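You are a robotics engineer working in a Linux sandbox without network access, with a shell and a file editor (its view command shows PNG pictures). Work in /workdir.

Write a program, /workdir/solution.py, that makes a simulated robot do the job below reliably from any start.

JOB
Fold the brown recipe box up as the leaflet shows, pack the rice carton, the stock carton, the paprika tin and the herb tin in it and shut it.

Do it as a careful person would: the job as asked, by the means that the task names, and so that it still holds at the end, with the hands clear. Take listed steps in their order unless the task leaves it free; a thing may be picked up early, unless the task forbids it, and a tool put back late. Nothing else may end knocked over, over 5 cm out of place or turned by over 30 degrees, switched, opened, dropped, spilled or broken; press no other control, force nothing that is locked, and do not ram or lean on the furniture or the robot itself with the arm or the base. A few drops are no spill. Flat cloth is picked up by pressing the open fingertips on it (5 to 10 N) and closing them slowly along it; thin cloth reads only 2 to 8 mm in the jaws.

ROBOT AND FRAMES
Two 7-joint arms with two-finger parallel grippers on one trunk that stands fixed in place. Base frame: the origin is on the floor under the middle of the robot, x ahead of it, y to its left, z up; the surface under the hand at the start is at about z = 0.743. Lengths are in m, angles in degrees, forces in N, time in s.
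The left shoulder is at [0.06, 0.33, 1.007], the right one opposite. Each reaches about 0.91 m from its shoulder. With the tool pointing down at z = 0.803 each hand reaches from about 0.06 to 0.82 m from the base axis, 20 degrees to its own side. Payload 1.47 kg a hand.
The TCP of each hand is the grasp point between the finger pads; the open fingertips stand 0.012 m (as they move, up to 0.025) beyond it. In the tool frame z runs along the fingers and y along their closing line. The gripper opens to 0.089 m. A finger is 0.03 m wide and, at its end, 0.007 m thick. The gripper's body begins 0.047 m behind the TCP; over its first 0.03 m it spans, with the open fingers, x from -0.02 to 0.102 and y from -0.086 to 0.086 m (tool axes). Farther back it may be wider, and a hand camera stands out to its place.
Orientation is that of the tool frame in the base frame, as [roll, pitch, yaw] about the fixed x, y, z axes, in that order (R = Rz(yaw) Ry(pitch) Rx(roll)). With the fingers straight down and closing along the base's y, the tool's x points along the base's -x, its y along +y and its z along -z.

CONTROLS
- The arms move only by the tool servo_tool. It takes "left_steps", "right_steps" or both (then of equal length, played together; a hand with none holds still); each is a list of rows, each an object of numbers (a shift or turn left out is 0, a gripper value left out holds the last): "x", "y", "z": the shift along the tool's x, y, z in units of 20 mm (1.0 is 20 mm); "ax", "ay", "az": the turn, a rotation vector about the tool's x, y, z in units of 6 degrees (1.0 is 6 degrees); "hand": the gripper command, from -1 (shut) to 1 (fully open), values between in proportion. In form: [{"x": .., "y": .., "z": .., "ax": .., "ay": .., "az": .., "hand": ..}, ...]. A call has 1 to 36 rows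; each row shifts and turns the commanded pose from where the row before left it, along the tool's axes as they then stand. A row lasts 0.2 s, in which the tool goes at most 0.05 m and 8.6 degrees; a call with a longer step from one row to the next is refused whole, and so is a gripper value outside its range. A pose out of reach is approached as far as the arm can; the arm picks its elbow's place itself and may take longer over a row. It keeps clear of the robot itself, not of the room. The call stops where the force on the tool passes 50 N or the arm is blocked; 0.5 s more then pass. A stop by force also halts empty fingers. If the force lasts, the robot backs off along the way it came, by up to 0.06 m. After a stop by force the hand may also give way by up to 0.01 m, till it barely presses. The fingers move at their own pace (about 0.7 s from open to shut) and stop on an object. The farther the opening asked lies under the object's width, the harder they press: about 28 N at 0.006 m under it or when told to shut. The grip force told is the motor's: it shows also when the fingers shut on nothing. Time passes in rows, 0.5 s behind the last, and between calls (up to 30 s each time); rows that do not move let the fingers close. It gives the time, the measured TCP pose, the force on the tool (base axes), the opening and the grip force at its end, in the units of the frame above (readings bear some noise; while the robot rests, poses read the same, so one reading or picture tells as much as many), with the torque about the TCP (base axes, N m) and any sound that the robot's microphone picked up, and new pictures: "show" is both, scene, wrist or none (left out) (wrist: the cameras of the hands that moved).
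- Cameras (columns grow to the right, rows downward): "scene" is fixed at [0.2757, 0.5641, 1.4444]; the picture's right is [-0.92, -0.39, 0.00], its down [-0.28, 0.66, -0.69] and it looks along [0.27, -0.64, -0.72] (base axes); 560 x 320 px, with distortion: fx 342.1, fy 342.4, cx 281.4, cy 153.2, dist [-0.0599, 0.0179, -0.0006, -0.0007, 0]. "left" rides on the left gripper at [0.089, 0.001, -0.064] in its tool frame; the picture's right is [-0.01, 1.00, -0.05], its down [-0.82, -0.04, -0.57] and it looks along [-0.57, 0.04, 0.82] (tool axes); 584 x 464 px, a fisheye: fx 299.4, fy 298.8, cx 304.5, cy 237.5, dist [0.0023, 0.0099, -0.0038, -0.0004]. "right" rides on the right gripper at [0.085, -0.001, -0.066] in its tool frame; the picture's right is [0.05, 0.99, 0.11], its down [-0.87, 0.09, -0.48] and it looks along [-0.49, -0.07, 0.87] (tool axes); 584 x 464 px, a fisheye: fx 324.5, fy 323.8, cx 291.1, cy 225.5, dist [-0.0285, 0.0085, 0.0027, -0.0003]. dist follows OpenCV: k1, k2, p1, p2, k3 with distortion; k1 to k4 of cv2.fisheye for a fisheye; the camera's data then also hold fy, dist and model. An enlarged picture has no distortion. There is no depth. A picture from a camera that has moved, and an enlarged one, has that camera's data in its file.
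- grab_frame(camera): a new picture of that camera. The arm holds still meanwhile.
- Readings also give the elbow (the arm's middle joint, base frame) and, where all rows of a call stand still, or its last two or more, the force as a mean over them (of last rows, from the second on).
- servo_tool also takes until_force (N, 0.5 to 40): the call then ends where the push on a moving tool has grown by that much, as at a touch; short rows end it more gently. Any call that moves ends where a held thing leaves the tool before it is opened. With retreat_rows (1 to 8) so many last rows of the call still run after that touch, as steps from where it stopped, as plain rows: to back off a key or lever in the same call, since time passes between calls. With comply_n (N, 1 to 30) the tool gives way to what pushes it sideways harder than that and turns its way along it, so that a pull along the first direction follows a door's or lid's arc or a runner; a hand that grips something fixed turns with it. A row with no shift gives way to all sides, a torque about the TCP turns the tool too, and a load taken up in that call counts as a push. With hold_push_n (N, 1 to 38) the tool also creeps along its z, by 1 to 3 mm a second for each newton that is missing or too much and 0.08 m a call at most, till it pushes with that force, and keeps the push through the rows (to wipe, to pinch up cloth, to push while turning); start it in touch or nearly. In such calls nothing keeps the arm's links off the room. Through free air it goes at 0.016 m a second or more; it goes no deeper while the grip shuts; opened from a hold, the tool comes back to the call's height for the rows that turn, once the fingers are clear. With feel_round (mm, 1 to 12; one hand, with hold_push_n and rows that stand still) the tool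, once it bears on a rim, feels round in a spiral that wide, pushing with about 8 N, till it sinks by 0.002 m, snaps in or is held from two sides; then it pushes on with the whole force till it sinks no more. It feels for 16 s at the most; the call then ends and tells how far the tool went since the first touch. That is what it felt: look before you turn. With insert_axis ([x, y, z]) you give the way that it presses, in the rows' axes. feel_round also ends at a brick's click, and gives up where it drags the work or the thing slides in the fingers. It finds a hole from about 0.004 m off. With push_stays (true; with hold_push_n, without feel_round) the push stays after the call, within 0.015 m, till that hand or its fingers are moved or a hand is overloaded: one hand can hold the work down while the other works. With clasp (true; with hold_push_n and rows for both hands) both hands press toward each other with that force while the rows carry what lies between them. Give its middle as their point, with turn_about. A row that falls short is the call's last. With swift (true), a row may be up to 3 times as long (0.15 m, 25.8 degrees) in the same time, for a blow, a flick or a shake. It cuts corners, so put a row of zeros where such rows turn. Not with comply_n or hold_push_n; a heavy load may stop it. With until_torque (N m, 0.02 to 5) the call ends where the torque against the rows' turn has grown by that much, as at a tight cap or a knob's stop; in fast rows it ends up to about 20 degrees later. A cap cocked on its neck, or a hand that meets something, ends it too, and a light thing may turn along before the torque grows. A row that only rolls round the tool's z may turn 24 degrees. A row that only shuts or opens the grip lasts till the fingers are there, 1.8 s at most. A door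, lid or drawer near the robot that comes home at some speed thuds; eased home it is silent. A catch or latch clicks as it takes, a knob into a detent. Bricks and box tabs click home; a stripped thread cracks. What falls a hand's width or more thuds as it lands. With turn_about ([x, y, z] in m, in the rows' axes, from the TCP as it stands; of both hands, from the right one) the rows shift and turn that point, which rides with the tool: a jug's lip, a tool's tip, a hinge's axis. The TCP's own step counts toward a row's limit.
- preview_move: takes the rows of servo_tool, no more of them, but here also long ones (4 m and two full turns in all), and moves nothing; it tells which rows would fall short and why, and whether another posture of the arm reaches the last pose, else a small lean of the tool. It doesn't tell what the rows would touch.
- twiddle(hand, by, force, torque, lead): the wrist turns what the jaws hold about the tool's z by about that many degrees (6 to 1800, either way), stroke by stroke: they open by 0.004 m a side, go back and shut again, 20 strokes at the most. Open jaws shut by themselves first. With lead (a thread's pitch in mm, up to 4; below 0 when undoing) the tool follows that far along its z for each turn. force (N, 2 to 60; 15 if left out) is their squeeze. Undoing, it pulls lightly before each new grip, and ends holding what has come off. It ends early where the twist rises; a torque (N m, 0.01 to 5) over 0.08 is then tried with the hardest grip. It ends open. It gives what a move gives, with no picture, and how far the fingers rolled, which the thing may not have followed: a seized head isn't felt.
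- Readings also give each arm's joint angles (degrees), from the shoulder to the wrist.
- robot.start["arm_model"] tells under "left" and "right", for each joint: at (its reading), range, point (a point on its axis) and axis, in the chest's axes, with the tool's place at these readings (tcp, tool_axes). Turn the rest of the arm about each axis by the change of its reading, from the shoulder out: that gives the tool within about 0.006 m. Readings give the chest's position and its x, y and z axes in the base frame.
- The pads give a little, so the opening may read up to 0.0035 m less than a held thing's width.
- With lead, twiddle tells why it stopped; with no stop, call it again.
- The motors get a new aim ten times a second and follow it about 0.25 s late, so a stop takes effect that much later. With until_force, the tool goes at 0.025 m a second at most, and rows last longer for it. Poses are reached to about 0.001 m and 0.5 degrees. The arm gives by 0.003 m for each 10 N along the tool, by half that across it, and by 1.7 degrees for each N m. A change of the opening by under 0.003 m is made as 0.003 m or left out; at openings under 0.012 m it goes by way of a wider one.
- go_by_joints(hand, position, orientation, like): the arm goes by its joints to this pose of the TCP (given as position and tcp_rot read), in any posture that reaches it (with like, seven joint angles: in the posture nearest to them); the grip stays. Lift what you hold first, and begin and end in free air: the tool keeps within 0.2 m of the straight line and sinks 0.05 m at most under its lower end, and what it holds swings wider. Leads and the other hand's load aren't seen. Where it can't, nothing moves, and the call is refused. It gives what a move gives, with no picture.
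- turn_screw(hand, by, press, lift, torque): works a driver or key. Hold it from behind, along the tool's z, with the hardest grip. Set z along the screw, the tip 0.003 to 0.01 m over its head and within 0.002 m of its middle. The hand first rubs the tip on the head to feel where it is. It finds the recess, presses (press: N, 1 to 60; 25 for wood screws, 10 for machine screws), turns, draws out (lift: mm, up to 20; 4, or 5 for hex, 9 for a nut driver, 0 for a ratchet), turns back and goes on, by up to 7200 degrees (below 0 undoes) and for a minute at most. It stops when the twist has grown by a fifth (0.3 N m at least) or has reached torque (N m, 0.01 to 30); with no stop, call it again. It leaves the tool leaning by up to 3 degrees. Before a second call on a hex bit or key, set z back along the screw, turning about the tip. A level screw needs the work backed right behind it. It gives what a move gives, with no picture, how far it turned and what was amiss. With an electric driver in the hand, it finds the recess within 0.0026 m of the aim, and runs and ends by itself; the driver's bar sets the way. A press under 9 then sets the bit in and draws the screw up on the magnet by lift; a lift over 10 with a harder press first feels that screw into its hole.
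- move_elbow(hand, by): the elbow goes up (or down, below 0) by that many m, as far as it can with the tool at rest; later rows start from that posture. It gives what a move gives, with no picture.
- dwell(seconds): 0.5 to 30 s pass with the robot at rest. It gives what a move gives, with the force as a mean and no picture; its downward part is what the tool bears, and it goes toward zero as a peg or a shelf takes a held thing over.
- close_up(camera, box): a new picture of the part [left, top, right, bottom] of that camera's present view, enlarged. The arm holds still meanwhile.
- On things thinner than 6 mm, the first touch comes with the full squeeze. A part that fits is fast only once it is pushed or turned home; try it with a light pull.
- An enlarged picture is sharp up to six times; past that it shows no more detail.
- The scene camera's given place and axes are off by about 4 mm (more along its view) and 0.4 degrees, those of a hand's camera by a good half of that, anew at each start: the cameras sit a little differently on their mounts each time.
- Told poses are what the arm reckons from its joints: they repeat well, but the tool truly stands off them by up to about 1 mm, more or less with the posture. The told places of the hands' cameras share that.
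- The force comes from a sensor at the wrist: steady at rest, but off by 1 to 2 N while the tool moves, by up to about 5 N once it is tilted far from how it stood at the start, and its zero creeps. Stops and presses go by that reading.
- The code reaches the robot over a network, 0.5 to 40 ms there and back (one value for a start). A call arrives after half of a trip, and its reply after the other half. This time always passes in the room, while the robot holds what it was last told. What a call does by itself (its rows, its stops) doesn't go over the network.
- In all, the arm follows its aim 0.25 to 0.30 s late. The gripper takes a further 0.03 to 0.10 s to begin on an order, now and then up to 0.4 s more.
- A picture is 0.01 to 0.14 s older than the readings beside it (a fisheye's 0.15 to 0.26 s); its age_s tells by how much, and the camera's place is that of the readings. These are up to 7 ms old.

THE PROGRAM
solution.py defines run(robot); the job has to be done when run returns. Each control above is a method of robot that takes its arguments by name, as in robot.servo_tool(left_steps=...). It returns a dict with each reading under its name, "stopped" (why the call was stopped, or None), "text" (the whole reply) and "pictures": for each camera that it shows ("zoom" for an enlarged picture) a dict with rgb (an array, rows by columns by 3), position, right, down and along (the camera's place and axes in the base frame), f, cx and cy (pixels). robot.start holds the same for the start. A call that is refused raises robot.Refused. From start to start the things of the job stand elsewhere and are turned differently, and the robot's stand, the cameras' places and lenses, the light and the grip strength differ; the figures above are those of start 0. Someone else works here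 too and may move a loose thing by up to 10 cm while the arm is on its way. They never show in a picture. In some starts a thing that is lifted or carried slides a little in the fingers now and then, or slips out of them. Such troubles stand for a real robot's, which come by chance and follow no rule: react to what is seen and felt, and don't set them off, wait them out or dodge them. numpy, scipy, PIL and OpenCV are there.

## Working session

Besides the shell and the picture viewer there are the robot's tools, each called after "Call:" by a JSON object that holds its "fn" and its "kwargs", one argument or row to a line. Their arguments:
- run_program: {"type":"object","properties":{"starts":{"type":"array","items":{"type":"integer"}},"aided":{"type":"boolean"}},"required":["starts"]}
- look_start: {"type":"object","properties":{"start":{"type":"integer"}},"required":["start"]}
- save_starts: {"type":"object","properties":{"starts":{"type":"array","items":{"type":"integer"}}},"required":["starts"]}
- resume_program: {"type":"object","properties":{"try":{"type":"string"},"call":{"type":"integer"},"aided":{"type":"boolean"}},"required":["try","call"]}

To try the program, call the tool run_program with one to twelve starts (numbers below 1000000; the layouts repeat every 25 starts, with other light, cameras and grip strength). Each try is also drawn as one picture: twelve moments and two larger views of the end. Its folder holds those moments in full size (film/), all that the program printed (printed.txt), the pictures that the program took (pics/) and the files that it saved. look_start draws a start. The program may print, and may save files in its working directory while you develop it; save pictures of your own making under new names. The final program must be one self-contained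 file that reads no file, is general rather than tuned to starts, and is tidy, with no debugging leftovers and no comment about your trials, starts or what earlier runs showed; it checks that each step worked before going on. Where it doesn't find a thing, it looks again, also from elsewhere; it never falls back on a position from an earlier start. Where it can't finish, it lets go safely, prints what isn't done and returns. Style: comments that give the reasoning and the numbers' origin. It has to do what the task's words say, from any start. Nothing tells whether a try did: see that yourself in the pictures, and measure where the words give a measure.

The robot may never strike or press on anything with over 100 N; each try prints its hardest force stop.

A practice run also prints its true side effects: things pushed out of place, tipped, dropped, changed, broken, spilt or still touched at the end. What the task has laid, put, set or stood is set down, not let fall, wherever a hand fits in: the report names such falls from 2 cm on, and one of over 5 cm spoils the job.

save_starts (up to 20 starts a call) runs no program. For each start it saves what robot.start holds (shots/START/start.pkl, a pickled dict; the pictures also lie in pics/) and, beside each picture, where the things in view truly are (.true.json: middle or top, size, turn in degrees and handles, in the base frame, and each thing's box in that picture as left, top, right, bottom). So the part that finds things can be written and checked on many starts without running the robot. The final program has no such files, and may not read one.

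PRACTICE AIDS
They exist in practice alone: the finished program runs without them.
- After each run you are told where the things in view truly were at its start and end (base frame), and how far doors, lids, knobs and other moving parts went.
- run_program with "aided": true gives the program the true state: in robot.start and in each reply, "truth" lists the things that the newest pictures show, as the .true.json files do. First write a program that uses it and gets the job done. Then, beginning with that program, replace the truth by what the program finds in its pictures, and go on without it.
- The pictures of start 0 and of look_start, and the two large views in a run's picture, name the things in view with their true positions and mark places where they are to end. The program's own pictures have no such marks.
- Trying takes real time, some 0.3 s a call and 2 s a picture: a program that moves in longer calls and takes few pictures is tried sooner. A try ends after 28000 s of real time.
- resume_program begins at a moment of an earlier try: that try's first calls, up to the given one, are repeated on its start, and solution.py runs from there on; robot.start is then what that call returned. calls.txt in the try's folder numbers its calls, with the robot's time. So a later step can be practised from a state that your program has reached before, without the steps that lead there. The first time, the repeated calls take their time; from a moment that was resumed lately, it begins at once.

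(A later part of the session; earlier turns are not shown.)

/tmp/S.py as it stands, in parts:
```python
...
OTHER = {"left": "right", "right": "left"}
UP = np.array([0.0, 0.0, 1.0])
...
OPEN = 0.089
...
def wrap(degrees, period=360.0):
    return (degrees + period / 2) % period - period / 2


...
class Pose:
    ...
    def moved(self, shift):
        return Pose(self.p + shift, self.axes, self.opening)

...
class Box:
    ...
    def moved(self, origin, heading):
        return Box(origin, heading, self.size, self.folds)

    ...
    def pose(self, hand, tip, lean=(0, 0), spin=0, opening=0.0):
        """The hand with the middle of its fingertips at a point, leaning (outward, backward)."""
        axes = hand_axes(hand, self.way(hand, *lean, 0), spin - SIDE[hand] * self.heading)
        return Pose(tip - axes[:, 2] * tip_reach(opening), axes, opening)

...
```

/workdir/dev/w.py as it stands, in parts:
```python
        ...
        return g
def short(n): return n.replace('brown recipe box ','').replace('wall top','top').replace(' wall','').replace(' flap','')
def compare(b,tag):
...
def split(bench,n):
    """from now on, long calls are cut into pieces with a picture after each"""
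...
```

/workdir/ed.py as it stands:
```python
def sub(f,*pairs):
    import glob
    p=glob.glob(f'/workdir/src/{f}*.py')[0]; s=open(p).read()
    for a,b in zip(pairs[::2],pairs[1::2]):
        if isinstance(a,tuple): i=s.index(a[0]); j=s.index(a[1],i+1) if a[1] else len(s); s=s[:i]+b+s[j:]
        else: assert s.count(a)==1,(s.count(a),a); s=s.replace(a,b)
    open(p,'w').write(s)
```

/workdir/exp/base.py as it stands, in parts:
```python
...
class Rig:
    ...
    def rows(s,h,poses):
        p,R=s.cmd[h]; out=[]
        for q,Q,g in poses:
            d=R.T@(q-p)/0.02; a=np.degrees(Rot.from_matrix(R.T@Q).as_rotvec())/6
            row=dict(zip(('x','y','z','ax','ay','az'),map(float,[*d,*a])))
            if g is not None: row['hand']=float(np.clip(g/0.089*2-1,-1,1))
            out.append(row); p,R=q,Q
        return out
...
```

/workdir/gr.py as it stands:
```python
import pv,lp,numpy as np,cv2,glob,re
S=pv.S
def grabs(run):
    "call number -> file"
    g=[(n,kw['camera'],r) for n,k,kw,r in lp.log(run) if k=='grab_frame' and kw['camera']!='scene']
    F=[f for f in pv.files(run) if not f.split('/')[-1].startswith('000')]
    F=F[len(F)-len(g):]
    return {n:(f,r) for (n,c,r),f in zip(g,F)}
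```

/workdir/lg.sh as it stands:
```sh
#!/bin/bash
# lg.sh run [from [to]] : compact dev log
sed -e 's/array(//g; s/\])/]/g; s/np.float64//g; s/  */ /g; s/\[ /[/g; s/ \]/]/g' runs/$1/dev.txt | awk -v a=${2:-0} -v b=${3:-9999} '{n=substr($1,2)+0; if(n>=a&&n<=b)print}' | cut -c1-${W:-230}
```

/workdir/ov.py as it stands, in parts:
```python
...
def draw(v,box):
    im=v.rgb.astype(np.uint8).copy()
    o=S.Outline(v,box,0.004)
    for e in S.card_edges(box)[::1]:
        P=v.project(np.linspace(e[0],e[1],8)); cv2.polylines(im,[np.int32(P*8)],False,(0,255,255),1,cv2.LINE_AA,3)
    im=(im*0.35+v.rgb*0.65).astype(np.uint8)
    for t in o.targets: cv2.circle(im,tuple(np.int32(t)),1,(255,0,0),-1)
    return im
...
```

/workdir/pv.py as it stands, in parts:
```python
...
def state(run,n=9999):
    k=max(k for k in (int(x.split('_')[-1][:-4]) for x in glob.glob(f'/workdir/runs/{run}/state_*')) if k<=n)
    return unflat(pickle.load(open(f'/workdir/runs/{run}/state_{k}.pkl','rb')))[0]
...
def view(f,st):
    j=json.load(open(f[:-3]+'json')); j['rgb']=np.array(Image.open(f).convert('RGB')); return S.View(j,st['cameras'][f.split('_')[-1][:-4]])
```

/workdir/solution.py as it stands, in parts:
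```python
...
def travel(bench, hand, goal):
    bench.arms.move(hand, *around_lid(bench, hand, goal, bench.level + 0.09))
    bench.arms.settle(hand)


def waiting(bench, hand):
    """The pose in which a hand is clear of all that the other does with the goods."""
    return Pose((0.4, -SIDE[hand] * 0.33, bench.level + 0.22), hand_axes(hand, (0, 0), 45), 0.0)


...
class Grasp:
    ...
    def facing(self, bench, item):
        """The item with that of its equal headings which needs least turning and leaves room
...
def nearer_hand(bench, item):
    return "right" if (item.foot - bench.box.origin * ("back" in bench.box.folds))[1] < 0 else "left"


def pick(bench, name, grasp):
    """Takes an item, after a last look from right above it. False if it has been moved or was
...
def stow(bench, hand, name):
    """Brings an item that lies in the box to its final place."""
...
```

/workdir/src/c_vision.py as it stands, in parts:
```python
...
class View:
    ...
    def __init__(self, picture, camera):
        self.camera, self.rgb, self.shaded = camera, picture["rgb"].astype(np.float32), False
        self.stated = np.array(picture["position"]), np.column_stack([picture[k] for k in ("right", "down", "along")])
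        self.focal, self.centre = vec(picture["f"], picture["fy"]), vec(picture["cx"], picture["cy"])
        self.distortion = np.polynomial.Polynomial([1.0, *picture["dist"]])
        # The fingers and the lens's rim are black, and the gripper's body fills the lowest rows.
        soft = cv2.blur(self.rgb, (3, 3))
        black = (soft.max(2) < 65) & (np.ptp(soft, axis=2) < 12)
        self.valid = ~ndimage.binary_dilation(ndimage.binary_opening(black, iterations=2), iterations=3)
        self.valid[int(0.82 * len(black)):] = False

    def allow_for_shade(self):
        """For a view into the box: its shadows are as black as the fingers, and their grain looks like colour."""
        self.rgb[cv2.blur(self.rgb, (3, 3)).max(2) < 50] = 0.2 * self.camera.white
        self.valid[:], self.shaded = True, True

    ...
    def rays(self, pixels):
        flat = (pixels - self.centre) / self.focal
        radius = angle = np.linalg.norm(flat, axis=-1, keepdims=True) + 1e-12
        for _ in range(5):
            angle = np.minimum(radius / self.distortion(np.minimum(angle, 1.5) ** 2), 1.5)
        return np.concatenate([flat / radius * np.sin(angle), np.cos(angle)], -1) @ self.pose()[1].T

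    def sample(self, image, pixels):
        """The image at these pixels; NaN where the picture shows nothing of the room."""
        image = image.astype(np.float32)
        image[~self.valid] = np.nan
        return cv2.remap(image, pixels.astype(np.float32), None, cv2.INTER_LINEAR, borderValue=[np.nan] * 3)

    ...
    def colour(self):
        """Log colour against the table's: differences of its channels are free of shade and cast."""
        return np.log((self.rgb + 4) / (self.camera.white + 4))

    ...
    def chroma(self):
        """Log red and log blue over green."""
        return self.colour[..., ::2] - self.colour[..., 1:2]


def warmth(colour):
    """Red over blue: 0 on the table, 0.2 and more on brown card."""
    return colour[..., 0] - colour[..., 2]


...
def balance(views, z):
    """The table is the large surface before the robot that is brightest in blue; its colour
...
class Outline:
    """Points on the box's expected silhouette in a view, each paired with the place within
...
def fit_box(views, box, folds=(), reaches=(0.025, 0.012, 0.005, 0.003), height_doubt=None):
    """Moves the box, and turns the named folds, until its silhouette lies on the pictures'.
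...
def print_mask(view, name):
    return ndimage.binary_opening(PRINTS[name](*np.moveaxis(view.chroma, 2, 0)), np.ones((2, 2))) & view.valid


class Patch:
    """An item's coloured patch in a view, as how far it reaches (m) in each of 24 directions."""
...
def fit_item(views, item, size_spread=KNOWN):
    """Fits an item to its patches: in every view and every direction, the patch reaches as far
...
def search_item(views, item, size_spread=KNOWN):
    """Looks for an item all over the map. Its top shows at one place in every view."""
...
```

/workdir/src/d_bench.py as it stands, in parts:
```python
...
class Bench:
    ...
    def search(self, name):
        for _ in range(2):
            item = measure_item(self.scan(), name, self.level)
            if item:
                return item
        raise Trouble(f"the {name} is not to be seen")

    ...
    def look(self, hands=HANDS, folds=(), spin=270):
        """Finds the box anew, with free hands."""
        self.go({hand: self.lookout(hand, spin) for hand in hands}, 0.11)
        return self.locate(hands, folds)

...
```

View /tmp/m.png

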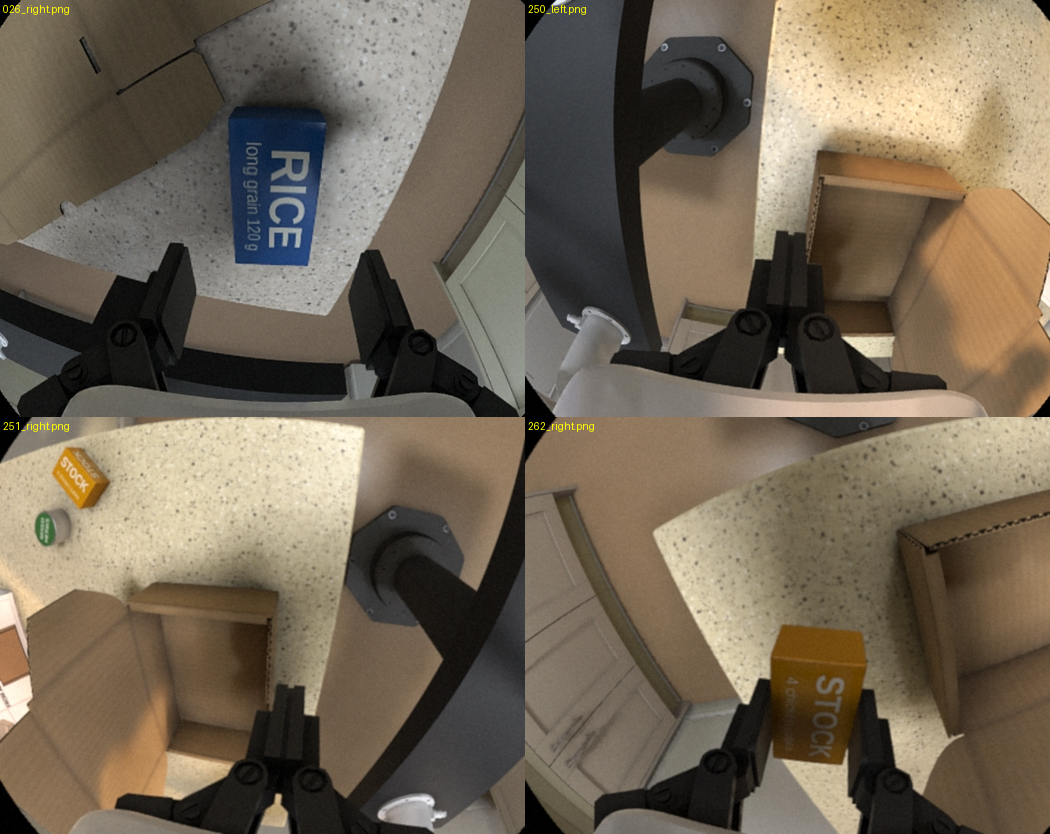

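```bash
cd /workdir && cat pv.py; cat ov.py; cat it.py
```

```text
"""helpers: saved pictures as Views, saved states"""
import glob,json,pickle,numpy as np,rep
from PIL import Image
S=rep.load('a_base','b_box','c_vision','d_bench','e_goods','f_fold')
def unflat(x):
    if type(x) in(list,tuple): return type(x)(map(unflat,x))
    if type(x) is dict:
        d={k:unflat(v) for k,v in x.items()}
        if '__c' not in d: return d
        c=getattr(S,d.pop('__c')); o=c.__new__(c); vars(o).update(d); return o
    return x
def state(run,n=9999):
    k=max(k for k in (int(x.split('_')[-1][:-4]) for x in glob.glob(f'/workdir/runs/{run}/state_*')) if k<=n)
    return unflat(pickle.load(open(f'/workdir/runs/{run}/state_{k}.pkl','rb')))[0]
def files(run): return sorted(glob.glob(f'/workdir/runs/{run}/pics/*_[lr]*t.png'),key=lambda f:int(f.split('/')[-1].split('_')[0]))
def view(f,st):
    j=json.load(open(f[:-3]+'json')); j['rgb']=np.array(Image.open(f).convert('RGB')); return S.View(j,st['cameras'][f.split('_')[-1][:-4]])
"""ov.py run call...: overlay of the state's box"""
import gr,pv,cv2,numpy as np
S=pv.S
def draw(v,box):
    im=v.rgb.astype(np.uint8).copy()
    o=S.Outline(v,box,0.004)
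    for e in S.card_edges(box)[::1]:
        P=v.project(np.linspace(e[0],e[1],8)); cv2.polylines(im,[np.int32(P*8)],False,(0,255,255),1,cv2.LINE_AA,3)
    im=(im*0.35+v.rgb*0.65).astype(np.uint8)
    for t in o.targets: cv2.circle(im,tuple(np.int32(t)),1,(255,0,0),-1)
    return im
if __name__=='__main__':
    import sys
    ims=[]
    for a in sys.argv[1:]:
        r,n=a.split(':'); n=int(n); g=gr.grabs(r); st=pv.state(r,n+1); ims.append(draw(pv.view(g[n][0],st),st['box'])[60:400])
    cv2.imwrite('/tmp/m.png',np.vstack([np.hstack(ims[i:i+2]) for i in range(0,len(ims),2)])[...,::-1])
"""it.py: item fits on saved pictures against the truth"""
import pv,gr,lp,numpy as np,glob,re,sys,pickle,os
from multiprocessing import Pool
S=pv.S
def err(r,t): return None if r is None else np.r_[(r.foot-t['centre'])[:2]*1000,0 if r.round else S.wrap(r.heading-t['yaw']-90,180),(r.size-np.array(t['size'])[[1,0,2]])*1000]
def one(run):
    try: G=gr.grabs(run); st=pv.state(run)
    except Exception as e: return [],[]
    ns=sorted(G)
    if ns[0]>10: return [],[]
    z=st['box'].origin[2]; V=[pv.view(G[n][0],st) for n in ns[:8]]; T={t['name']:t for n in ns[:8] for t in G[n][1].get('truth') or []}
    if not T: return [],[]
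    I={k:S.measure_item(V,k,z) for k in S.PRINTS}; A=[(run,0,k,err(I[k],T[k])) for k in I]; B=[]
    L=open(f'runs/{run}/dev.txt').read().split('\n')
    for i,l in enumerate(L):
        if '> pick' in l and (m:=re.match(r'\[(\d+) \d+s\]   item (\w+ \w+)',next(x for x in L[i+1:] if '#' not in x))):
            n,k=int(m[1]),m[2]; t={t['name']:t for t in G[n][1]['truth']}.get(k)
            if t and I[k]: B.append((run,n,k,err(S.fit_item([pv.view(G[n][0],st)],I[k].moved((t['centre'][0]+.003,t['centre'][1]-.003,z),t['yaw']+93),SP),t)))
    return A,B
SP=float(sys.argv[1]) if len(sys.argv)>1 else .001
if __name__=='__main__':
    runs=[d[5:] for d in sorted(glob.glob('runs/0*')) if int(d[5:8])>=46 and os.path.exists(d+'/log.pkl')]
    R=Pool(2).map(one,runs); np.set_printoptions(precision=1,suppress=True,linewidth=200)
    for tag,X in(('survey',sum((r[0] for r in R),[])),('pick',sum((r[1] for r in R),[]))):
        for k in S.PRINTS:
            E=np.array([x[3] for x in X if x[2]==k and x[3] is not None]); d=np.hypot(E[:,0],E[:,1])
            print(tag,k[:5],len(E),'pos rms %.1f max %.1f yaw max %.0f'%(np.sqrt((d**2).mean()),d.max(),abs(E[:,2]).max()),'size',E[:,3:].mean(0),E[:,3:].std(0),abs(E[:,3:]).max(0))
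        print('  bad',[(x[0][:3]+x[0][9:],x[1],x[2][:2],x[3] if x[3] is None else x[3][:3].round().tolist()) for x in X if x[3] is None or np.hypot(*x[3][:2])>3.5 or abs(x[3][2])>3])
```

```bash
cd /workdir && grep -n 'folds.get("lid"' src/f_fold.py; python - <<'E'
import gr,pv,ov,numpy as np,cv2
from scipy import ndimage
S=pv.S
a=gr.grabs('063_start233'); st=pv.state('063_start233',19); v=pv.view(a[20][0],st)
print(v.camera.white)
m=S.print_mask(v,'rice carton'); im=v.rgb.astype(np.uint8).copy(); mc=ndimage.binary_closing(m,iterations=3); im[mc]=(0,255,0); im[m]=(255,0,0)
print('table chroma',np.median(v.chroma[150:250,380:440].reshape(-1,2),0),'rice',np.median(v.chroma[130:150,270:350].reshape(-1,2),0))
g=gr.grabs('063_start229'); st=pv.state('063_start229',219); v2=pv.view(g[222][0],st)
w=np.uint8(np.clip(S.warmth(v2.colour)/0.5,0,1)*255)
print(v2.camera.white)
cv2.imwrite('/tmp/m.png',np.vstack([np.hstack([im,ov.draw(v2,st['box'])]),np.hstack([cv2.applyColorMap(w,cv2.COLORMAP_JET)[...,::-1],ov.draw(v2,pv.state('063_start229',223)['box'])])])[...,::-1])
E
```

```text
478:    first = max(55, 101 - box.folds.get("lid", 0))
[166.9 165.  160.7]
table chroma [-0.  0.] rice [-0.7  0.5]
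[188.  173.7 143.6]
```

View /tmp/m.png

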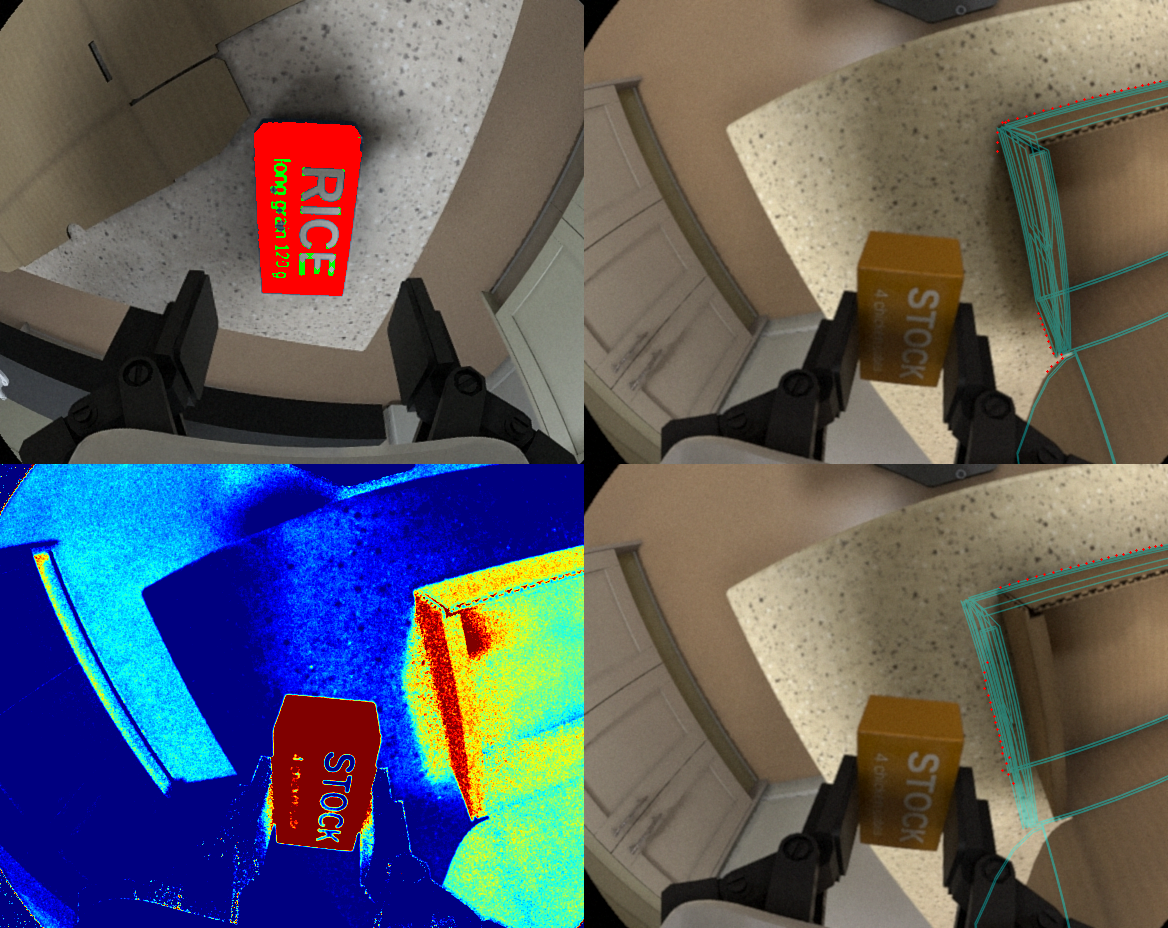

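```bash
cd /workdir
cat > bf.py <<'E'
"""bf.py: box fits on saved pictures against the truth"""
import pv,gr,numpy as np,glob,re,sys,os,pickle
from multiprocessing import Pool
S=pv.S
def cases(run):
    try: G=gr.grabs(run)
    except Exception: return []
    out=[]; step=''; seen=set(); ks=sorted(int(x.split('_')[-1][:-4]) for x in glob.glob(f'runs/{run}/state_*'))
    for l in open(f'runs/{run}/dev.txt'):
        if m:=re.search(r'> (lay_out|raise_walls|fold_ears|fold_sides|pack|fold_wings|shut_lid|tuck_in)\b',l): step=m[1]
        if (m:=re.match(r'\[(\d+) \d+s\]   fit ([12]) ',l)) and step!='tuck_in':
            n,c=int(m[1]),int(m[2]); ns=list(range(n-c+1,n+1))
            if n in seen or not all(k in G for k in ns): continue
            seen.add(n); t=[t for k in ns for t in G[k][1].get('truth') or [] if t['name']=='brown recipe box']; k=[k for k in ks if n<=k<=n+2]
            if t and k and abs(t[0]['tilt'])<1: out.append((run,n,step,[G[k][0] for k in ns],k[0],t[0]))
    return out
def load(c):
    run,n,step,F,k,t=c; st=pv.state(run,k); b=st['box']
    return [pv.view(f,st) for f in F],b.moved((*t['centre'][:2],b.origin[2]),b.heading+S.wrap(t['yaw']+90-b.heading))
def one(c):
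    V,b=load(c); r=np.random.default_rng(c[1]); f,s=S.fit_box(V,b.moved(b.origin+r.normal(size=3)*(.005,.005,0),b.heading+r.normal()*2))
    return np.r_[(f.origin-b.origin)[:2]*1000,S.wrap(f.heading-b.heading),s]
def get():
    if not os.path.exists('/tmp/bf.pkl'):
        runs=[d[5:] for d in sorted(glob.glob('runs/0*')) if int(d[5:8]) in (51,56,60) or int(d[5:8])>=63]
        pickle.dump(sum(map(cases,runs),[]),open('/tmp/bf.pkl','wb'))
    return pickle.load(open('/tmp/bf.pkl','rb'))
def report(C,tag=''):
    with Pool(2) as p: R=np.array(p.map(one,C))
    d=np.hypot(R[:,0],R[:,1])
    for key in sorted({(len(c[3]),c[2]) for c in C}):
        i=np.array([(len(c[3]),c[2])==key for c in C])
        print(tag,key,i.sum(),'pos rms %.2f max %.1f  yaw rms %.2f max %.1f share mean %.2f p5 %.2f min %.2f'%(np.sqrt((d[i]**2).mean()),d[i].max(),np.sqrt((R[i,2]**2).mean()),abs(R[i,2]).max(),R[i,3].mean(),np.percentile(R[i,3],5),R[i,3].min()))
    print('  bad',[(c[0][:3]+'_'+c[0][9:],c[1],round(x),round(float(s),2)) for c,x,s in zip(C,d,R[:,3]) if x>4.5][:14]); return R
if __name__=='__main__': report(get())
E
export OMP_NUM_THREADS=1 OPENBLAS_NUM_THREADS=1; time python bf.py
```

```text
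 (1, 'fold_ears') 86 pos rms 1.34 max 3.1  yaw rms 0.33 max 0.7 share mean 0.83 p5 0.68 min 0.40
 (1, 'fold_sides') 86 pos rms 1.40 max 3.2  yaw rms 0.39 max 1.1 share mean 0.83 p5 0.72 min 0.35
 (1, 'pack') 180 pos rms 3.19 max 22.3  yaw rms 0.38 max 0.9 share mean 0.90 p5 0.67 min 0.52
 (2, 'fold_ears') 86 pos rms 1.03 max 2.1  yaw rms 0.36 max 0.7 share mean 0.86 p5 0.74 min 0.60
 (2, 'fold_sides') 83 pos rms 0.97 max 2.4  yaw rms 0.36 max 0.9 share mean 0.88 p5 0.78 min 0.67
 (2, 'fold_wings') 68 pos rms 1.03 max 2.1  yaw rms 0.38 max 0.9 share mean 0.90 p5 0.82 min 0.69
 (2, 'lay_out') 136 pos rms 1.09 max 2.8  yaw rms 0.35 max 0.7 share mean 0.85 p5 0.73 min 0.50
 (2, 'raise_walls') 86 pos rms 0.99 max 2.1  yaw rms 0.35 max 0.8 share mean 0.80 p5 0.63 min 0.52
 (2, 'shut_lid') 34 pos rms 0.90 max 1.6  yaw rms 0.41 max 0.9 share mean 0.93 p5 0.85 min 0.79
  bad [('063_229', 222, 21, 0.56), ('063_229', 293, 22, 0.52), ('063_229', 392, 22, 0.57)]
real	1m55.404s
user	3m32.541s
sys	0m10.:00s
```

```bash
cd /workdir && export OMP_NUM_THREADS=1 OPENBLAS_NUM_THREADS=1 && cat > /tmp/t1.py <<'E'
import bf,numpy as np,cv2
from scipy import ndimage
S=bf.S
def mk(top,slope,useblue):
    def _search(self, pixels, normals, reach):
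        steps = np.arange(-reach.max() - 6, reach.max() + 6, 0.5)
        lines = pixels[:, None] + steps[:, None] * normals[:, None]
        k=np.r_[[1] * 7, 0, 0, 0, [-1] * 7] / 7
        card = self.view.sample(np.interp(cv2.blur(S.warmth(self.view.colour), (2, 2)), (0.02, 0.25,top),(0.02,0.25,0.25+slope*(top-.25))), lines)
        drop = np.nan_to_num(ndimage.correlate1d(card, k, axis=1))
        if useblue:
            lift=-np.nan_to_num(ndimage.correlate1d(self.view.sample(self.view.colour[...,2],lines), k, axis=1))
            drop=drop*np.clip(lift/useblue,0.5,1)
        distance = np.abs(steps) / (reach[:, None] + 1)
        best = np.argmax(drop * (1 - 0.3 * distance) * (distance < 1), axis=1)
        rise = np.nan_to_num(np.gradient(self.view.sample(self.view.rgb[..., 2], lines), axis=1))
        rise = np.maximum(rise, 0) ** 3 * (np.abs(steps - steps[best, None]) <= 2.5) + 1e-9
        return np.where(drop[np.arange(len(best)), best] > 0.07, rise @ steps / rise.sum(1), np.nan)
    return _search
C=[c for c in bf.get() if len(c[3])==1]
for v in ((0.7,0.6,0),(0.7,1.0,0),(0.7,0.7,0.3)):
    S.Outline._search=mk(*v); bf.report(C,str(v))
E
time python - < /tmp/t1.py
```

```text
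(0.7, 0.6, 0) (1, 'fold_ears') 86 pos rms 1.76 max 9.8  yaw rms 0.44 max 2.5 share mean 0.84 p5 0.70 min 0.40
(0.7, 0.6, 0) (1, 'fold_sides') 86 pos rms 1.47 max 4.0  yaw rms 0.41 max 1.1 share mean 0.83 p5 0.73 min 0.35
(0.7, 0.6, 0) (1, 'pack') 180 pos rms 1.49 max 3.2  yaw rms 0.39 max 1.1 share mean 0.97 p5 0.88 min 0.49
  bad [('060_208', 130, 10, 0.42)]
(0.7, 1.0, 0) (1, 'fold_ears') 86 pos rms 1.85 max 8.7  yaw rms 0.47 max 2.1 share mean 0.84 p5 0.71 min 0.40
(0.7, 1.0, 0) (1, 'fold_sides') 86 pos rms 1.50 max 4.3  yaw rms 0.42 max 1.1 share mean 0.83 p5 0.73 min 0.32
(0.7, 1.0, 0) (1, 'pack') 180 pos rms 2.86 max 26.5  yaw rms 0.45 max 2.4 share mean 0.97 p5 0.88 min 0.53
  bad [('056_211', 235, 26, 0.73), ('060_208', 130, 9, 0.43), ('060_226', 103, 5, 0.82), ('060_227', 235, 19, 0.53)]
(0.7, 0.7, 0.3) (1, 'fold_ears') 86 pos rms 2.38 max 13.7  yaw rms 0.64 max 3.8 share mean 0.78 p5 0.61 min 0.30
(0.7, 0.7, 0.3) (1, 'fold_sides') 86 pos rms 1.60 max 5.2  yaw rms 0.50 max 2.6 share mean 0.82 p5 0.71 min 0.38
(0.7, 0.7, 0.3) (1, 'pack') 180 pos rms 2.94 max 26.6  yaw rms 0.49 max 2.8 share mean 0.94 p5 0.79 min 0.52
  bad [('056_209', 108, 14, 0.34), ('056_211', 216, 8, 0.57), ('056_211', 235, 27, 0.59), ('060_208', 130, 11, 0.39), ('060_227', 168, 5, 0.38), ('060_227', 235, 20, 0.52), ('060_235', 108, 5, 0.77)]
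real	1m46.226s
user	3m16.114s
sys	0m11.245s
```

```bash
cd /workdir && export OMP_NUM_THREADS=1 OPENBLAS_NUM_THREADS=1 && python - <<'E'
import bf,ov,numpy as np,cv2
S=bf.S
C={(c[0][:3]+'_'+c[0][9:],c[1]):c for c in bf.get()}
ims=[]
for k in (('060_208',130),('056_211',235),('060_227',235),('060_227',168)):
    V,b=bf.load(C[k]); v=V[0]
    w=np.uint8(np.clip(S.warmth(v.colour)/0.7+0.15,0,1)*255); w=cv2.applyColorMap(w,cv2.COLORMAP_JET)[...,::-1].copy(); w[~v.valid]=0
    ims.append(cv2.resize(np.hstack([ov.draw(v,b),w])[:380],None,fx=0.62,fy=0.62,interpolation=cv2.INTER_AREA))
cv2.imwrite('/tmp/m.png',np.vstack([np.hstack(ims[:2]),np.hstack(ims[2:])])[...,::-1])
E
```

```text
(no output)
```

View /tmp/m.png

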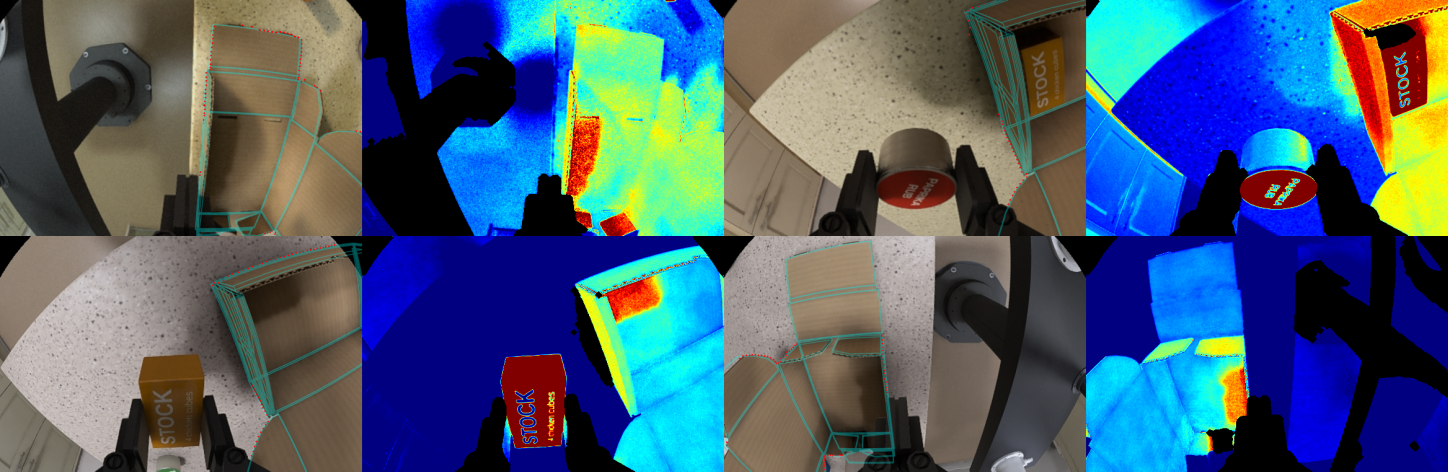

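```bash
cd /workdir && export OMP_NUM_THREADS=1 OPENBLAS_NUM_THREADS=1 && python - <<'E'
# where can fingertips appear in the pictures?
import bf,gr,pv,numpy as np,pickle
S=bf.S
W={}; rows=[]
for run in sorted({c[0] for c in bf.get()}):
    G=gr.grabs(run); st=pv.state(run); V=[pv.view(G[n][0],st) for n in sorted(G)[:8]]
    S.balance(V,st['box'].origin[2]); W[run]={h:st['cameras'][h].white for h in S.HANDS}
    for n,v in list(zip(sorted(G),V))[:2]:
        h=G[n][0].split('_')[-1][:-4]; r=G[n][1]
        ax=S.Rotation.from_euler('xyz',r[h+'_tcp_rot'],degrees=True).as_matrix() if h+'_tcp_rot' in r else None
        yy,xx=np.nonzero(v.rgb.max(2)<8); ang=np.degrees(np.arccos(v.rays(np.c_[xx,yy])@v.pose()[1][:,2])); ang=ang[(yy<60)&((xx<60)|(xx>520))]
        rows.append((np.percentile(ang,2) if len(ang) else np.nan))
pickle.dump(W,open('/tmp/white.pkl','wb')); print(np.nanpercentile(rows,(0,10,50,90,100)),np.isnan(rows).sum(), [k for k in G[n][1]][:12])
E
```

```text
[57.  64.3 64.4 64.5 64.8] 0 ['stopped', 'text', 'taken', 'truth']
```

```bash
cd /workdir && export OMP_NUM_THREADS=1 OPENBLAS_NUM_THREADS=1 && python - <<'E'
from ed import sub
sub('c_',('        # The fingers and the lens','    def allow_for_shade'),'''        # The gripper's body fills the lowest rows. The fingers and the lens's rim are black and,
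        # unlike a deep shadow, reach the picture's border.
        soft = cv2.blur(self.rgb, (3, 3))
        black = ndimage.binary_opening((soft.max(2) < 65) & (np.ptp(soft, axis=2) < 12), iterations=2)
        black[int(0.825 * len(black)):] = True
        hidden = ndimage.binary_dilation(black, iterations=3)
        self.valid = ~ndimage.binary_propagation(np.zeros_like(hidden), mask=hidden, border_value=1)

''')
s=open('bf.py').read()
s=s.replace("b=st['box']\n","b=st['box']\n    for h,w in WH.get(run,{}).items(): st['cameras'][h].white=w\n").replace("def cases","WH=pickle.load(open('/tmp/white.pkl','rb'))\ndef cases")
open('bf.py','w').write(s)
E
cat > /tmp/t1.py <<'E'
import bf,numpy as np,cv2
from scipy import ndimage
S=bf.S
def mk(slope,adapt,thr=0.07):
    def _search(self, pixels, normals, reach):
        steps = np.arange(-reach.max() - 6, reach.max() + 6, 0.5)
        lines = pixels[:, None] + steps[:, None] * normals[:, None]
        k=np.r_[[1] * 7, 0, 0, 0, [-1] * 7] / 7
        w=self.view.sample(cv2.blur(S.warmth(self.view.colour), (2, 2)), lines)
        if adapt:
            low=ndimage.uniform_filter1d(np.nan_to_num(w,nan=1),9,axis=1).min(1,keepdims=True)
            w=w-np.clip(low,-adapt,adapt)
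        card=np.interp(w,(0.02,.25,.7),(.02,.25,.25+slope*.45))
        drop = np.nan_to_num(ndimage.correlate1d(card, k, axis=1))
        distance = np.abs(steps) / (reach[:, None] + 1)
        best = np.argmax(drop * (1 - 0.3 * distance) * (distance < 1), axis=1)
        rise = np.nan_to_num(np.gradient(self.view.sample(self.view.rgb[..., 2], lines), axis=1))
        rise = np.maximum(rise, 0) ** 3 * (np.abs(steps - steps[best, None]) <= 2.5) + 1e-9
        return np.where(drop[np.arange(len(best)), best] > thr, rise @ steps / rise.sum(1), np.nan)
    return _search
C=[c for c in bf.get() if len(c[3])==1]
for v in ((0.45,0),(0.6,0),(0.45,0.1),(0.45,0.2)):
    S.Outline._search=mk(*v); bf.report(C,str(v))
E
time python - < /tmp/t1.py
```

```text
(0.45, 0) (1, 'fold_ears') 86 pos rms 1.39 max 3.5  yaw rms 0.35 max 1.0 share mean 0.85 p5 0.71 min 0.61
(0.45, 0) (1, 'fold_sides') 86 pos rms 1.47 max 3.9  yaw rms 0.40 max 1.1 share mean 0.84 p5 0.73 min 0.67
(0.45, 0) (1, 'pack') 180 pos rms 1.40 max 3.2  yaw rms 0.38 max 1.2 share mean 0.96 p5 0.84 min 0.73
  bad []
(0.6, 0) (1, 'fold_ears') 86 pos rms 1.77 max 9.9  yaw rms 0.44 max 2.5 share mean 0.84 p5 0.72 min 0.42
(0.6, 0) (1, 'fold_sides') 86 pos rms 1.48 max 4.0  yaw rms 0.40 max 1.1 share mean 0.84 p5 0.73 min 0.67
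(0.6, 0) (1, 'pack') 180 pos rms 1.41 max 3.2  yaw rms 0.38 max 1.1 share mean 0.97 p5 0.88 min 0.74
  bad [('060_208', 130, 10, 0.42)]
(0.45, 0.1) (1, 'fold_ears') 86 pos rms 1.43 max 3.9  yaw rms 0.36 max 1.1 share mean 0.85 p5 0.74 min 0.71
(0.45, 0.1) (1, 'fold_sides') 86 pos rms 1.47 max 4.0  yaw rms 0.40 max 1.1 share mean 0.84 p5 0.73 min 0.68
(0.45, 0.1) (1, 'pack') 180 pos rms 2.55 max 28.6  yaw rms 0.45 max 2.9 share mean 0.97 p5 0.87 min 0.66
  bad [('056_211', 235, 29, 0.66)]
(0.45, 0.2) (1, 'fold_ears') 86 pos rms 1.39 max 3.8  yaw rms 0.36 max 1.1 share mean 0.85 p5 0.74 min 0.64
(0.45, 0.2) (1, 'fold_sides') 86 pos rms 1.47 max 4.0  yaw rms 0.40 max 1.1 share mean 0.84 p5 0.73 min 0.68
(0.45, 0.2) (1, 'pack') 180 pos rms 2.55 max 28.6  yaw rms 0.44 max 2.8 share mean 0.97 p5 0.89 min 0.67
  bad [('056_211', 235, 29, 0.67)]
real	2m20.244s
user	4m21.062s
sys	0m14.422s
```

```bash
cd /workdir && export OMP_NUM_THREADS=1 OPENBLAS_NUM_THREADS=1 && python - <<'E'
from ed import sub
sub('c_','''        """Colour tells the card's edge from a shadow's; the blue channel then places it finely."""''',
'''        """Colour tells the card's edge from a shadow's; the blue channel then places it finely.
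        Steps among warm tones count less: most lie between panels, but a shadow can be warm too."""''',
'''        card = self.view.sample(np.clip(cv2.blur(warmth(self.view.colour), (2, 2)), 0.02, 0.25), lines)
''','''        card = self.view.sample(cv2.blur(warmth(self.view.colour), (2, 2)), lines)
        card = np.interp(card, (0.02, 0.25, 0.7), (0.02, 0.25, 0.45))
''')
sub('d_','''        box, share = fit_box(views, self.box, folds)
''','''        # A wide search may catch on a wrong edge of a box that has hardly moved.
        wide, narrow = fit_box(views, self.box, folds), fit_box(views, self.box, folds, (0.005, 0.003))
        box, share = narrow if narrow[1] > wide[1] + 0.1 else wide
''')
sub('e_',('def pick(','    item = seen.moved('),'''def pick(bench, name, grasp):
    """Takes an item, after a last look from right above it. False if it has been moved or was
    not caught; bench.items then holds what is known of its place."""
    arms, hand, item = bench.arms, grasp.hand, grasp.facing(bench, bench.items[name])
    wide = min(OPEN, item.size[1] + 0.02)

    def look_from_above():
        travel(bench, OTHER[hand], waiting(bench, OTHER[hand]))
        travel(bench, hand, grasp.pose(item, wide).moved(UP * 0.07))
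        views = bench.views([hand])
        return fit_item(views, item) or search_item(views, item)

    seen = look_from_above()
    if not seen:
        travel(bench, hand, waiting(bench, hand))
        seen = bench.search(name)
        if np.linalg.norm(seen.foot - item.foot) <= 0.02:
            seen = look_from_above() or seen
    bench.items[name] = seen
    if np.linalg.norm(seen.foot - item.foot) > 0.02:
        return False
''',
'''        travel(bench, OTHER[grasp.hand], waiting(bench, OTHER[grasp.hand]))
''','',
'''        hand = nearer_hand(bench, bench.items[name])
        travel(bench, OTHER[hand], waiting(bench, OTHER[hand]))
''','''        hand = nearer_hand(bench, bench.items[name])
''',
'''                stow(bench, hand, name)
                return hand
''','''                stow(bench, hand, name)
                return hand
            bench.look()
''')
E
python - <<'E'
import gr,pv,numpy as np
S=pv.S
a=gr.grabs('063_start233'); st=pv.state('063_start233',19); v=pv.view(a[20][0],st)
it=st['items']['rice carton']; print(S.Patch(v,it).in_view.sum()); r=S.fit_item([v],it); print(r and (r.foot-it.foot)*1000)
E
W=200 ./lg.sh 063_start239 172 215; python lp.py 063_start239 178 213 | cut -c1-150
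```

```text
24
[1.  0.1 0. ]
[179 395s] fit 1 0.84 at [487.6 4.2] -1.7 err ([-0.4, 2.2], 0.3, 0) back=88(-1) front=89(-5) lfe=88(-1) rbe=90(+0) rfe=90(+0) ri=109(-19) rlw=102 ro=90(+0) rt=71(+19)
[179 395s] > stand_side_up left
[187 414s] > roll_side_in left
[193 424s] > seat_tabs left 2
[198 429s] # ['heard: click, click']
[201 431s] > seat_tabs right 4
[212 443s] # ['heard: click, click']
[215 446s] end {'right lid wing': 85, 'left lid wing': 0, 'right top': 81, 'left top': 92, 'right inner': 98, 'lid': 0, 'right outer': 90, 'left inner': 87, 'left outer': 90, 'right front ear': 90}
[223.  137.4  64. ] [487.6   4.2 742.6] -1.7
178 395s 6r |L -136.9 -33.9 171.0 w0.0 g17 F 0.4 -0.3 0.0 |R 110.1 -21.9 15.2 w9.2 g24 F 0.6 -0.4 6.9  
180 400s 21r |L -268.6 -44.7 37.1 w0.0 g18 F 0.2 0.6 -1.3 |R 109.8 -22.0 14.9 w9.2 g24 F -0.2 0.1 5.6  
181 402s 5r |L -268.6 -44.7 37.2 w0.0 g18 F 0.1 0.4 -1.6 |R 111.6 -21.7 34.5 w9.2 g24 F 0.0 0.0 -0.6  
182 403s 2r |L -233.1 -45.0 17.0 w0.0 g18 F -0.0 0.3 -1.4 |R 111.7 -21.7 34.4 w9.2 g23 F 0.2 0.2 -0.6  
183 404s 1r |L -232.9 -45.4 16.9 w0.0 g17 F 0.1 0.2 -2.1 |R 109.7 -21.2 14.9 w9.2 g24 F -0.4 -0.1 1.2  
184 405s 1r |L -233.1 -45.2 17.1 w0.0 g17 F -0.3 0.3 -2.2 |R 109.8 -20.7 14.8 w9.2 g24 F 2.1 -3.9 12.5  
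185 406s 1r |L -233.0 -45.3 17.0 w0.0 g17 F -0.1 0.8 -2.3 |R 109.8 -20.6 14.7 w9.2 g24 F 0.6 -2.1 5.9  
186 407s 1r |L -233.0 -45.2 17.1 w0.0 g17 F -0.2 0.5 -2.2 |R 109.7 -20.5 14.6 w9.2 g24 F 1.6 -2.9 10.7  
187 414s 31r |L -70.2 -19.1 78.1 w0.0 g18 F -1.0 -0.8 2.3 |R 110.1 -20.0 13.8 w9.2 g24 F 1.0 -0.4 8.1  
188 415s 7r |L -97.3 -18.9 78.1 w56.3 g1 F 0.7 0.2 2.0 |R 110.0 -20.2 13.6 w9.2 g24 F 1.0 -1.3 8.0  
189 417s 5r |L -95.9 -19.2 58.0 w59.6 g0 F 0.3 0.1 1.7 |R 110.0 -20.3 13.5 w9.2 g24 F 1.5 -2.1 10.7  
190 420s 10r |L -97.0 -19.3 15.2 w29.3 g1 F 1.5 0.5 1.9 |R 109.9 -20.3 13.3 w9.2 g24 F 0.9 -1.2 8.6  
191 421s 5r |L -106.4 -19.6 16.7 w14.1 g20 F 3.2 -0.6 0.2 |R 106.9 -20.2 13.4 w9.2 g24 F -3.3 0.5 6.8  
192 423s 1r |L -107.1 -19.4 15.9 w9.7 g20 F -0.0 -2.0 -0.3 |R 108.5 -20.0 13.3 w9.2 g24 F -0.3 0.4 5.6  
193 424s 1r |L -107.0 -18.9 15.8 w9.7 g20 F -1.3 -4.9 7.4 |R 108.7 -20.0 13.3 w9.2 g24 F -0.2 1.3 5.6  
194 424s 1r |L -107.2 -19.5 15.8 w9.7 g20 F 1.7 -1.9 0.7 |R 108.5 -20.1 13.3 w9.2 g24 F -0.8 1.8 5.1  
195 426s 1r |L -107.5 -18.6 17.5 w45.5 g0 F 0.0 -0.1 0.0 |R 109.0 -20.7 13.0 w9.2 g24 F -0.1 1.0 4.8  
196 427s 5r |L -104.4 -11.1 76.5 w0.0 g19 F -0.1 -0.4 0.1 |R 109.2 -20.3 12.7 w9.2 g24 F 0.5 1.0 5.5  
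197 428s 1r |L -104.5 -11.1 70.0 w0.0 g19 F -0.1 -0.3 0.0 |R 109.2 -20.2 12.5 w9.2 g24 F 1.3 -1.4 9.4  
198 429s 1r |L -103.4 -10.8 66.5 w0.0 g18 F -0.5 -2.7 6.0 |R 109.2 -20.2 12.6 w9.2 g24 F 0.4 -0.3 6.1 click, click 
199 430s 1r |L -102.9 -10.7 65.8 w0.0 g18 F -2.4 -6.9 17.0 |R 109.2 -20.1 12.6 w9.2 g23 F 0.3 0.1 5.7  
200 430s 1r |L -102.7 -10.6 65.2 w0.0 g18 F -3.5 -9.8 23.2 |R 109.2 -20.1 12.6 w9.2 g24 F 0.2 0.4 5.0  
201 431s 1r |L -102.7 -10.5 65.3 w0.0 g18 F -1.3 -4.6 11.5 |R 109.2 -20.1 12.6 w9.2 g24 F 0.2 -0.1 5.5  
202 432s 1r |L -102.7 -10.4 65.3 w0.0 g18 F -1.3 -4.4 11.5 |R 109.2 -20.5 12.6 w9.2 g24 F -1.4 2.1 -0.1  
203 433s 1r |L -102.6 -10.3 65.3 w0.0 g18 F -1.1 -4.0 11.3 |R 110.0 -21.7 14.0 w45.1 g0 F 0.2 -0.2 0.1  
204 435s 5r |L -102.8 -10.2 65.4 w0.0 g18 F -0.1 -3.9 10.7 |R 105.0 -10.8 75.5 w0.0 g19 F -0.6 0.1 1.0  
205 435s 1r |L -102.8 -10.1 65.4 w0.0 g18 F -0.0 -3.3 10.6 |R 104.4 -8.6 73.7 w0.0 g19 F 0.4 -1.6 7.7  
206 436s 1r |L -102.8 -10.1 65.4 w0.0 g17 F -0.0 -3.3 10.6 |R 102.5 -6.6 71.2 w0.0 g19 F 1.0 -3.1 14.7  
207 437s 1r |L -102.9 -10.0 65.4 w0.0 g18 F -0.1 -2.6 9.7 |R 102.1 -5.5 69.4 w0.0 g20 F 1.4 -4.9 20.9  
208 438s 1r |L -102.9 -10.0 65.4 w0.0 g18 F -0.3 -2.4 9.8 |R 101.3 -4.0 68.5 w0.0 g20 F 2.4 -5.5 23.3  
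209 438s 1r |L -103.0 -10.0 65.5 w0.0 g18 F -0.1 -2.4 9.7 |R 100.4 -2.8 67.1 w0.0 g19 F 2.6 -7.4 29.5  
210 439s 1r |L -103.1 -9.8 65.5 w0.0 g18 F -0.2 -1.7 9.8 |R 98.7 -1.5 65.1 w0.0 g19 F 3.9 -9.7 37.0  
211 440s 1r |L -103.0 -7.6 69.7 w0.0 g19 F -0.4 2.3 5.4 |R 98.5 -1.7 64.4 w0.0 g20 F 3.1 -9.2 35.9  
212 443s 7r |L -102.3 -9.7 144.9 w0.0 g20 F 0.3 0.2 0.0 |R 98.4 -0.2 65.2 w0.0 g20 F 2.2 -5.1 34.6 click, click 
213 444s 1r |L -102.4 -9.2 144.7 w0.0 g19 F 0.3 0.2 -0.2 |R 97.6 2.5 67.8 w0.0 g19 F -1.1 -0.8 7.0  
```

```bash
cd /workdir; grep -h "fit [12]" runs/063_start239/dev.txt | sed -e 's/at \[.*) \(back\|front\)/\1/' | awk '{s=$1; for(i=2;i<=NF;i++) if($i ~ /^(rlw|llw|lid|back)/) s=s" "$i; print s}' | tr '\n' ';'; echo; grep -h "> " runs/063_start239/dev.txt | sed 's/ [0-9]*s\] >//' | tr '\n' ';'; echo; for r in runs/06[03]_*; do echo -n "${r:5} "; grep -h "raise_back_wall" $r/dev.txt | awk '{printf "%s ", $NF}'; grep -ho "[lr]lw=[0-9]*" $r/dev.txt | head -12 | uniq | tr '\n' ' '; echo; done
```

```text
[41;[53;[63;[84 rlw=13;[101 rlw=13;[108;[123 rlw=13;[131 rlw=13;[146 rlw=12;[155 rlw=12;[161 rlw=12;[179 rlw=102;
[17 lay_out;[17 set_aside rice carton;[18 pick rice carton;[24 carry left;[25 set_down;[28 set_aside stock carton;[29 pick stock carton;[34 carry right;[35 set_down;[41 slide;[53 slide;[63 raise_walls;[63 raise_back_wall right;[84 raise_front_wall 0.003;[101 fold_ears;[101 hold_front_wall left;[108 fold_ear right front 162 1;[112 fold_ear right back 148 15;[123 hold_front_wall right;[131 fold_ear left front 162 1;[135 fold_ear left back 148 15;[146 fold_sides;[146 nudge_back_wall left;[155 clamp_ears left;[161 stand_side_up right;[167 roll_side_in right;[179 stand_side_up left;[187 roll_side_in left;[193 seat_tabs left 2;[201 seat_tabs right 4;
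060_start208 right rlw=10 
060_start212 right rlw=7 rlw=91 llw=95 
060_start218 left llw=10 llw=9 
060_start220 right rlw=11 rlw=96 
060_start224 left llw=9 
060_start225 right rlw=11 
060_start226 right rlw=10 rlw=9 rlw=94 llw=92 
060_start227 right rlw=10 
060_start230 left llw=10 llw=9 llw=10 llw=9 
060_start234 right rlw=9 rlw=93 llw=94 
060_start235 left llw=10 llw=9 
060_start241 left llw=4 
063_start228 left llw=10 llw=9 llw=8 
063_start229 left llw=10 llw=9 
063_start231 right rlw=3 rlw=96 llw=92 
063_start233 
063_start236 right rlw=9 rlw=96 llw=93 
063_start237 right rlw=9 rlw=92 llw=93 
063_start238 left llw=9 
063_start239 right rlw=13 rlw=12 rlw=102 
063_start247 left llw=10 llw=9 
063_start248 right rlw=9 rlw=8 rlw=96 
063_start252 right rlw=12 rlw=11 
063_start255 left llw=10 llw=9 llw=7 
```

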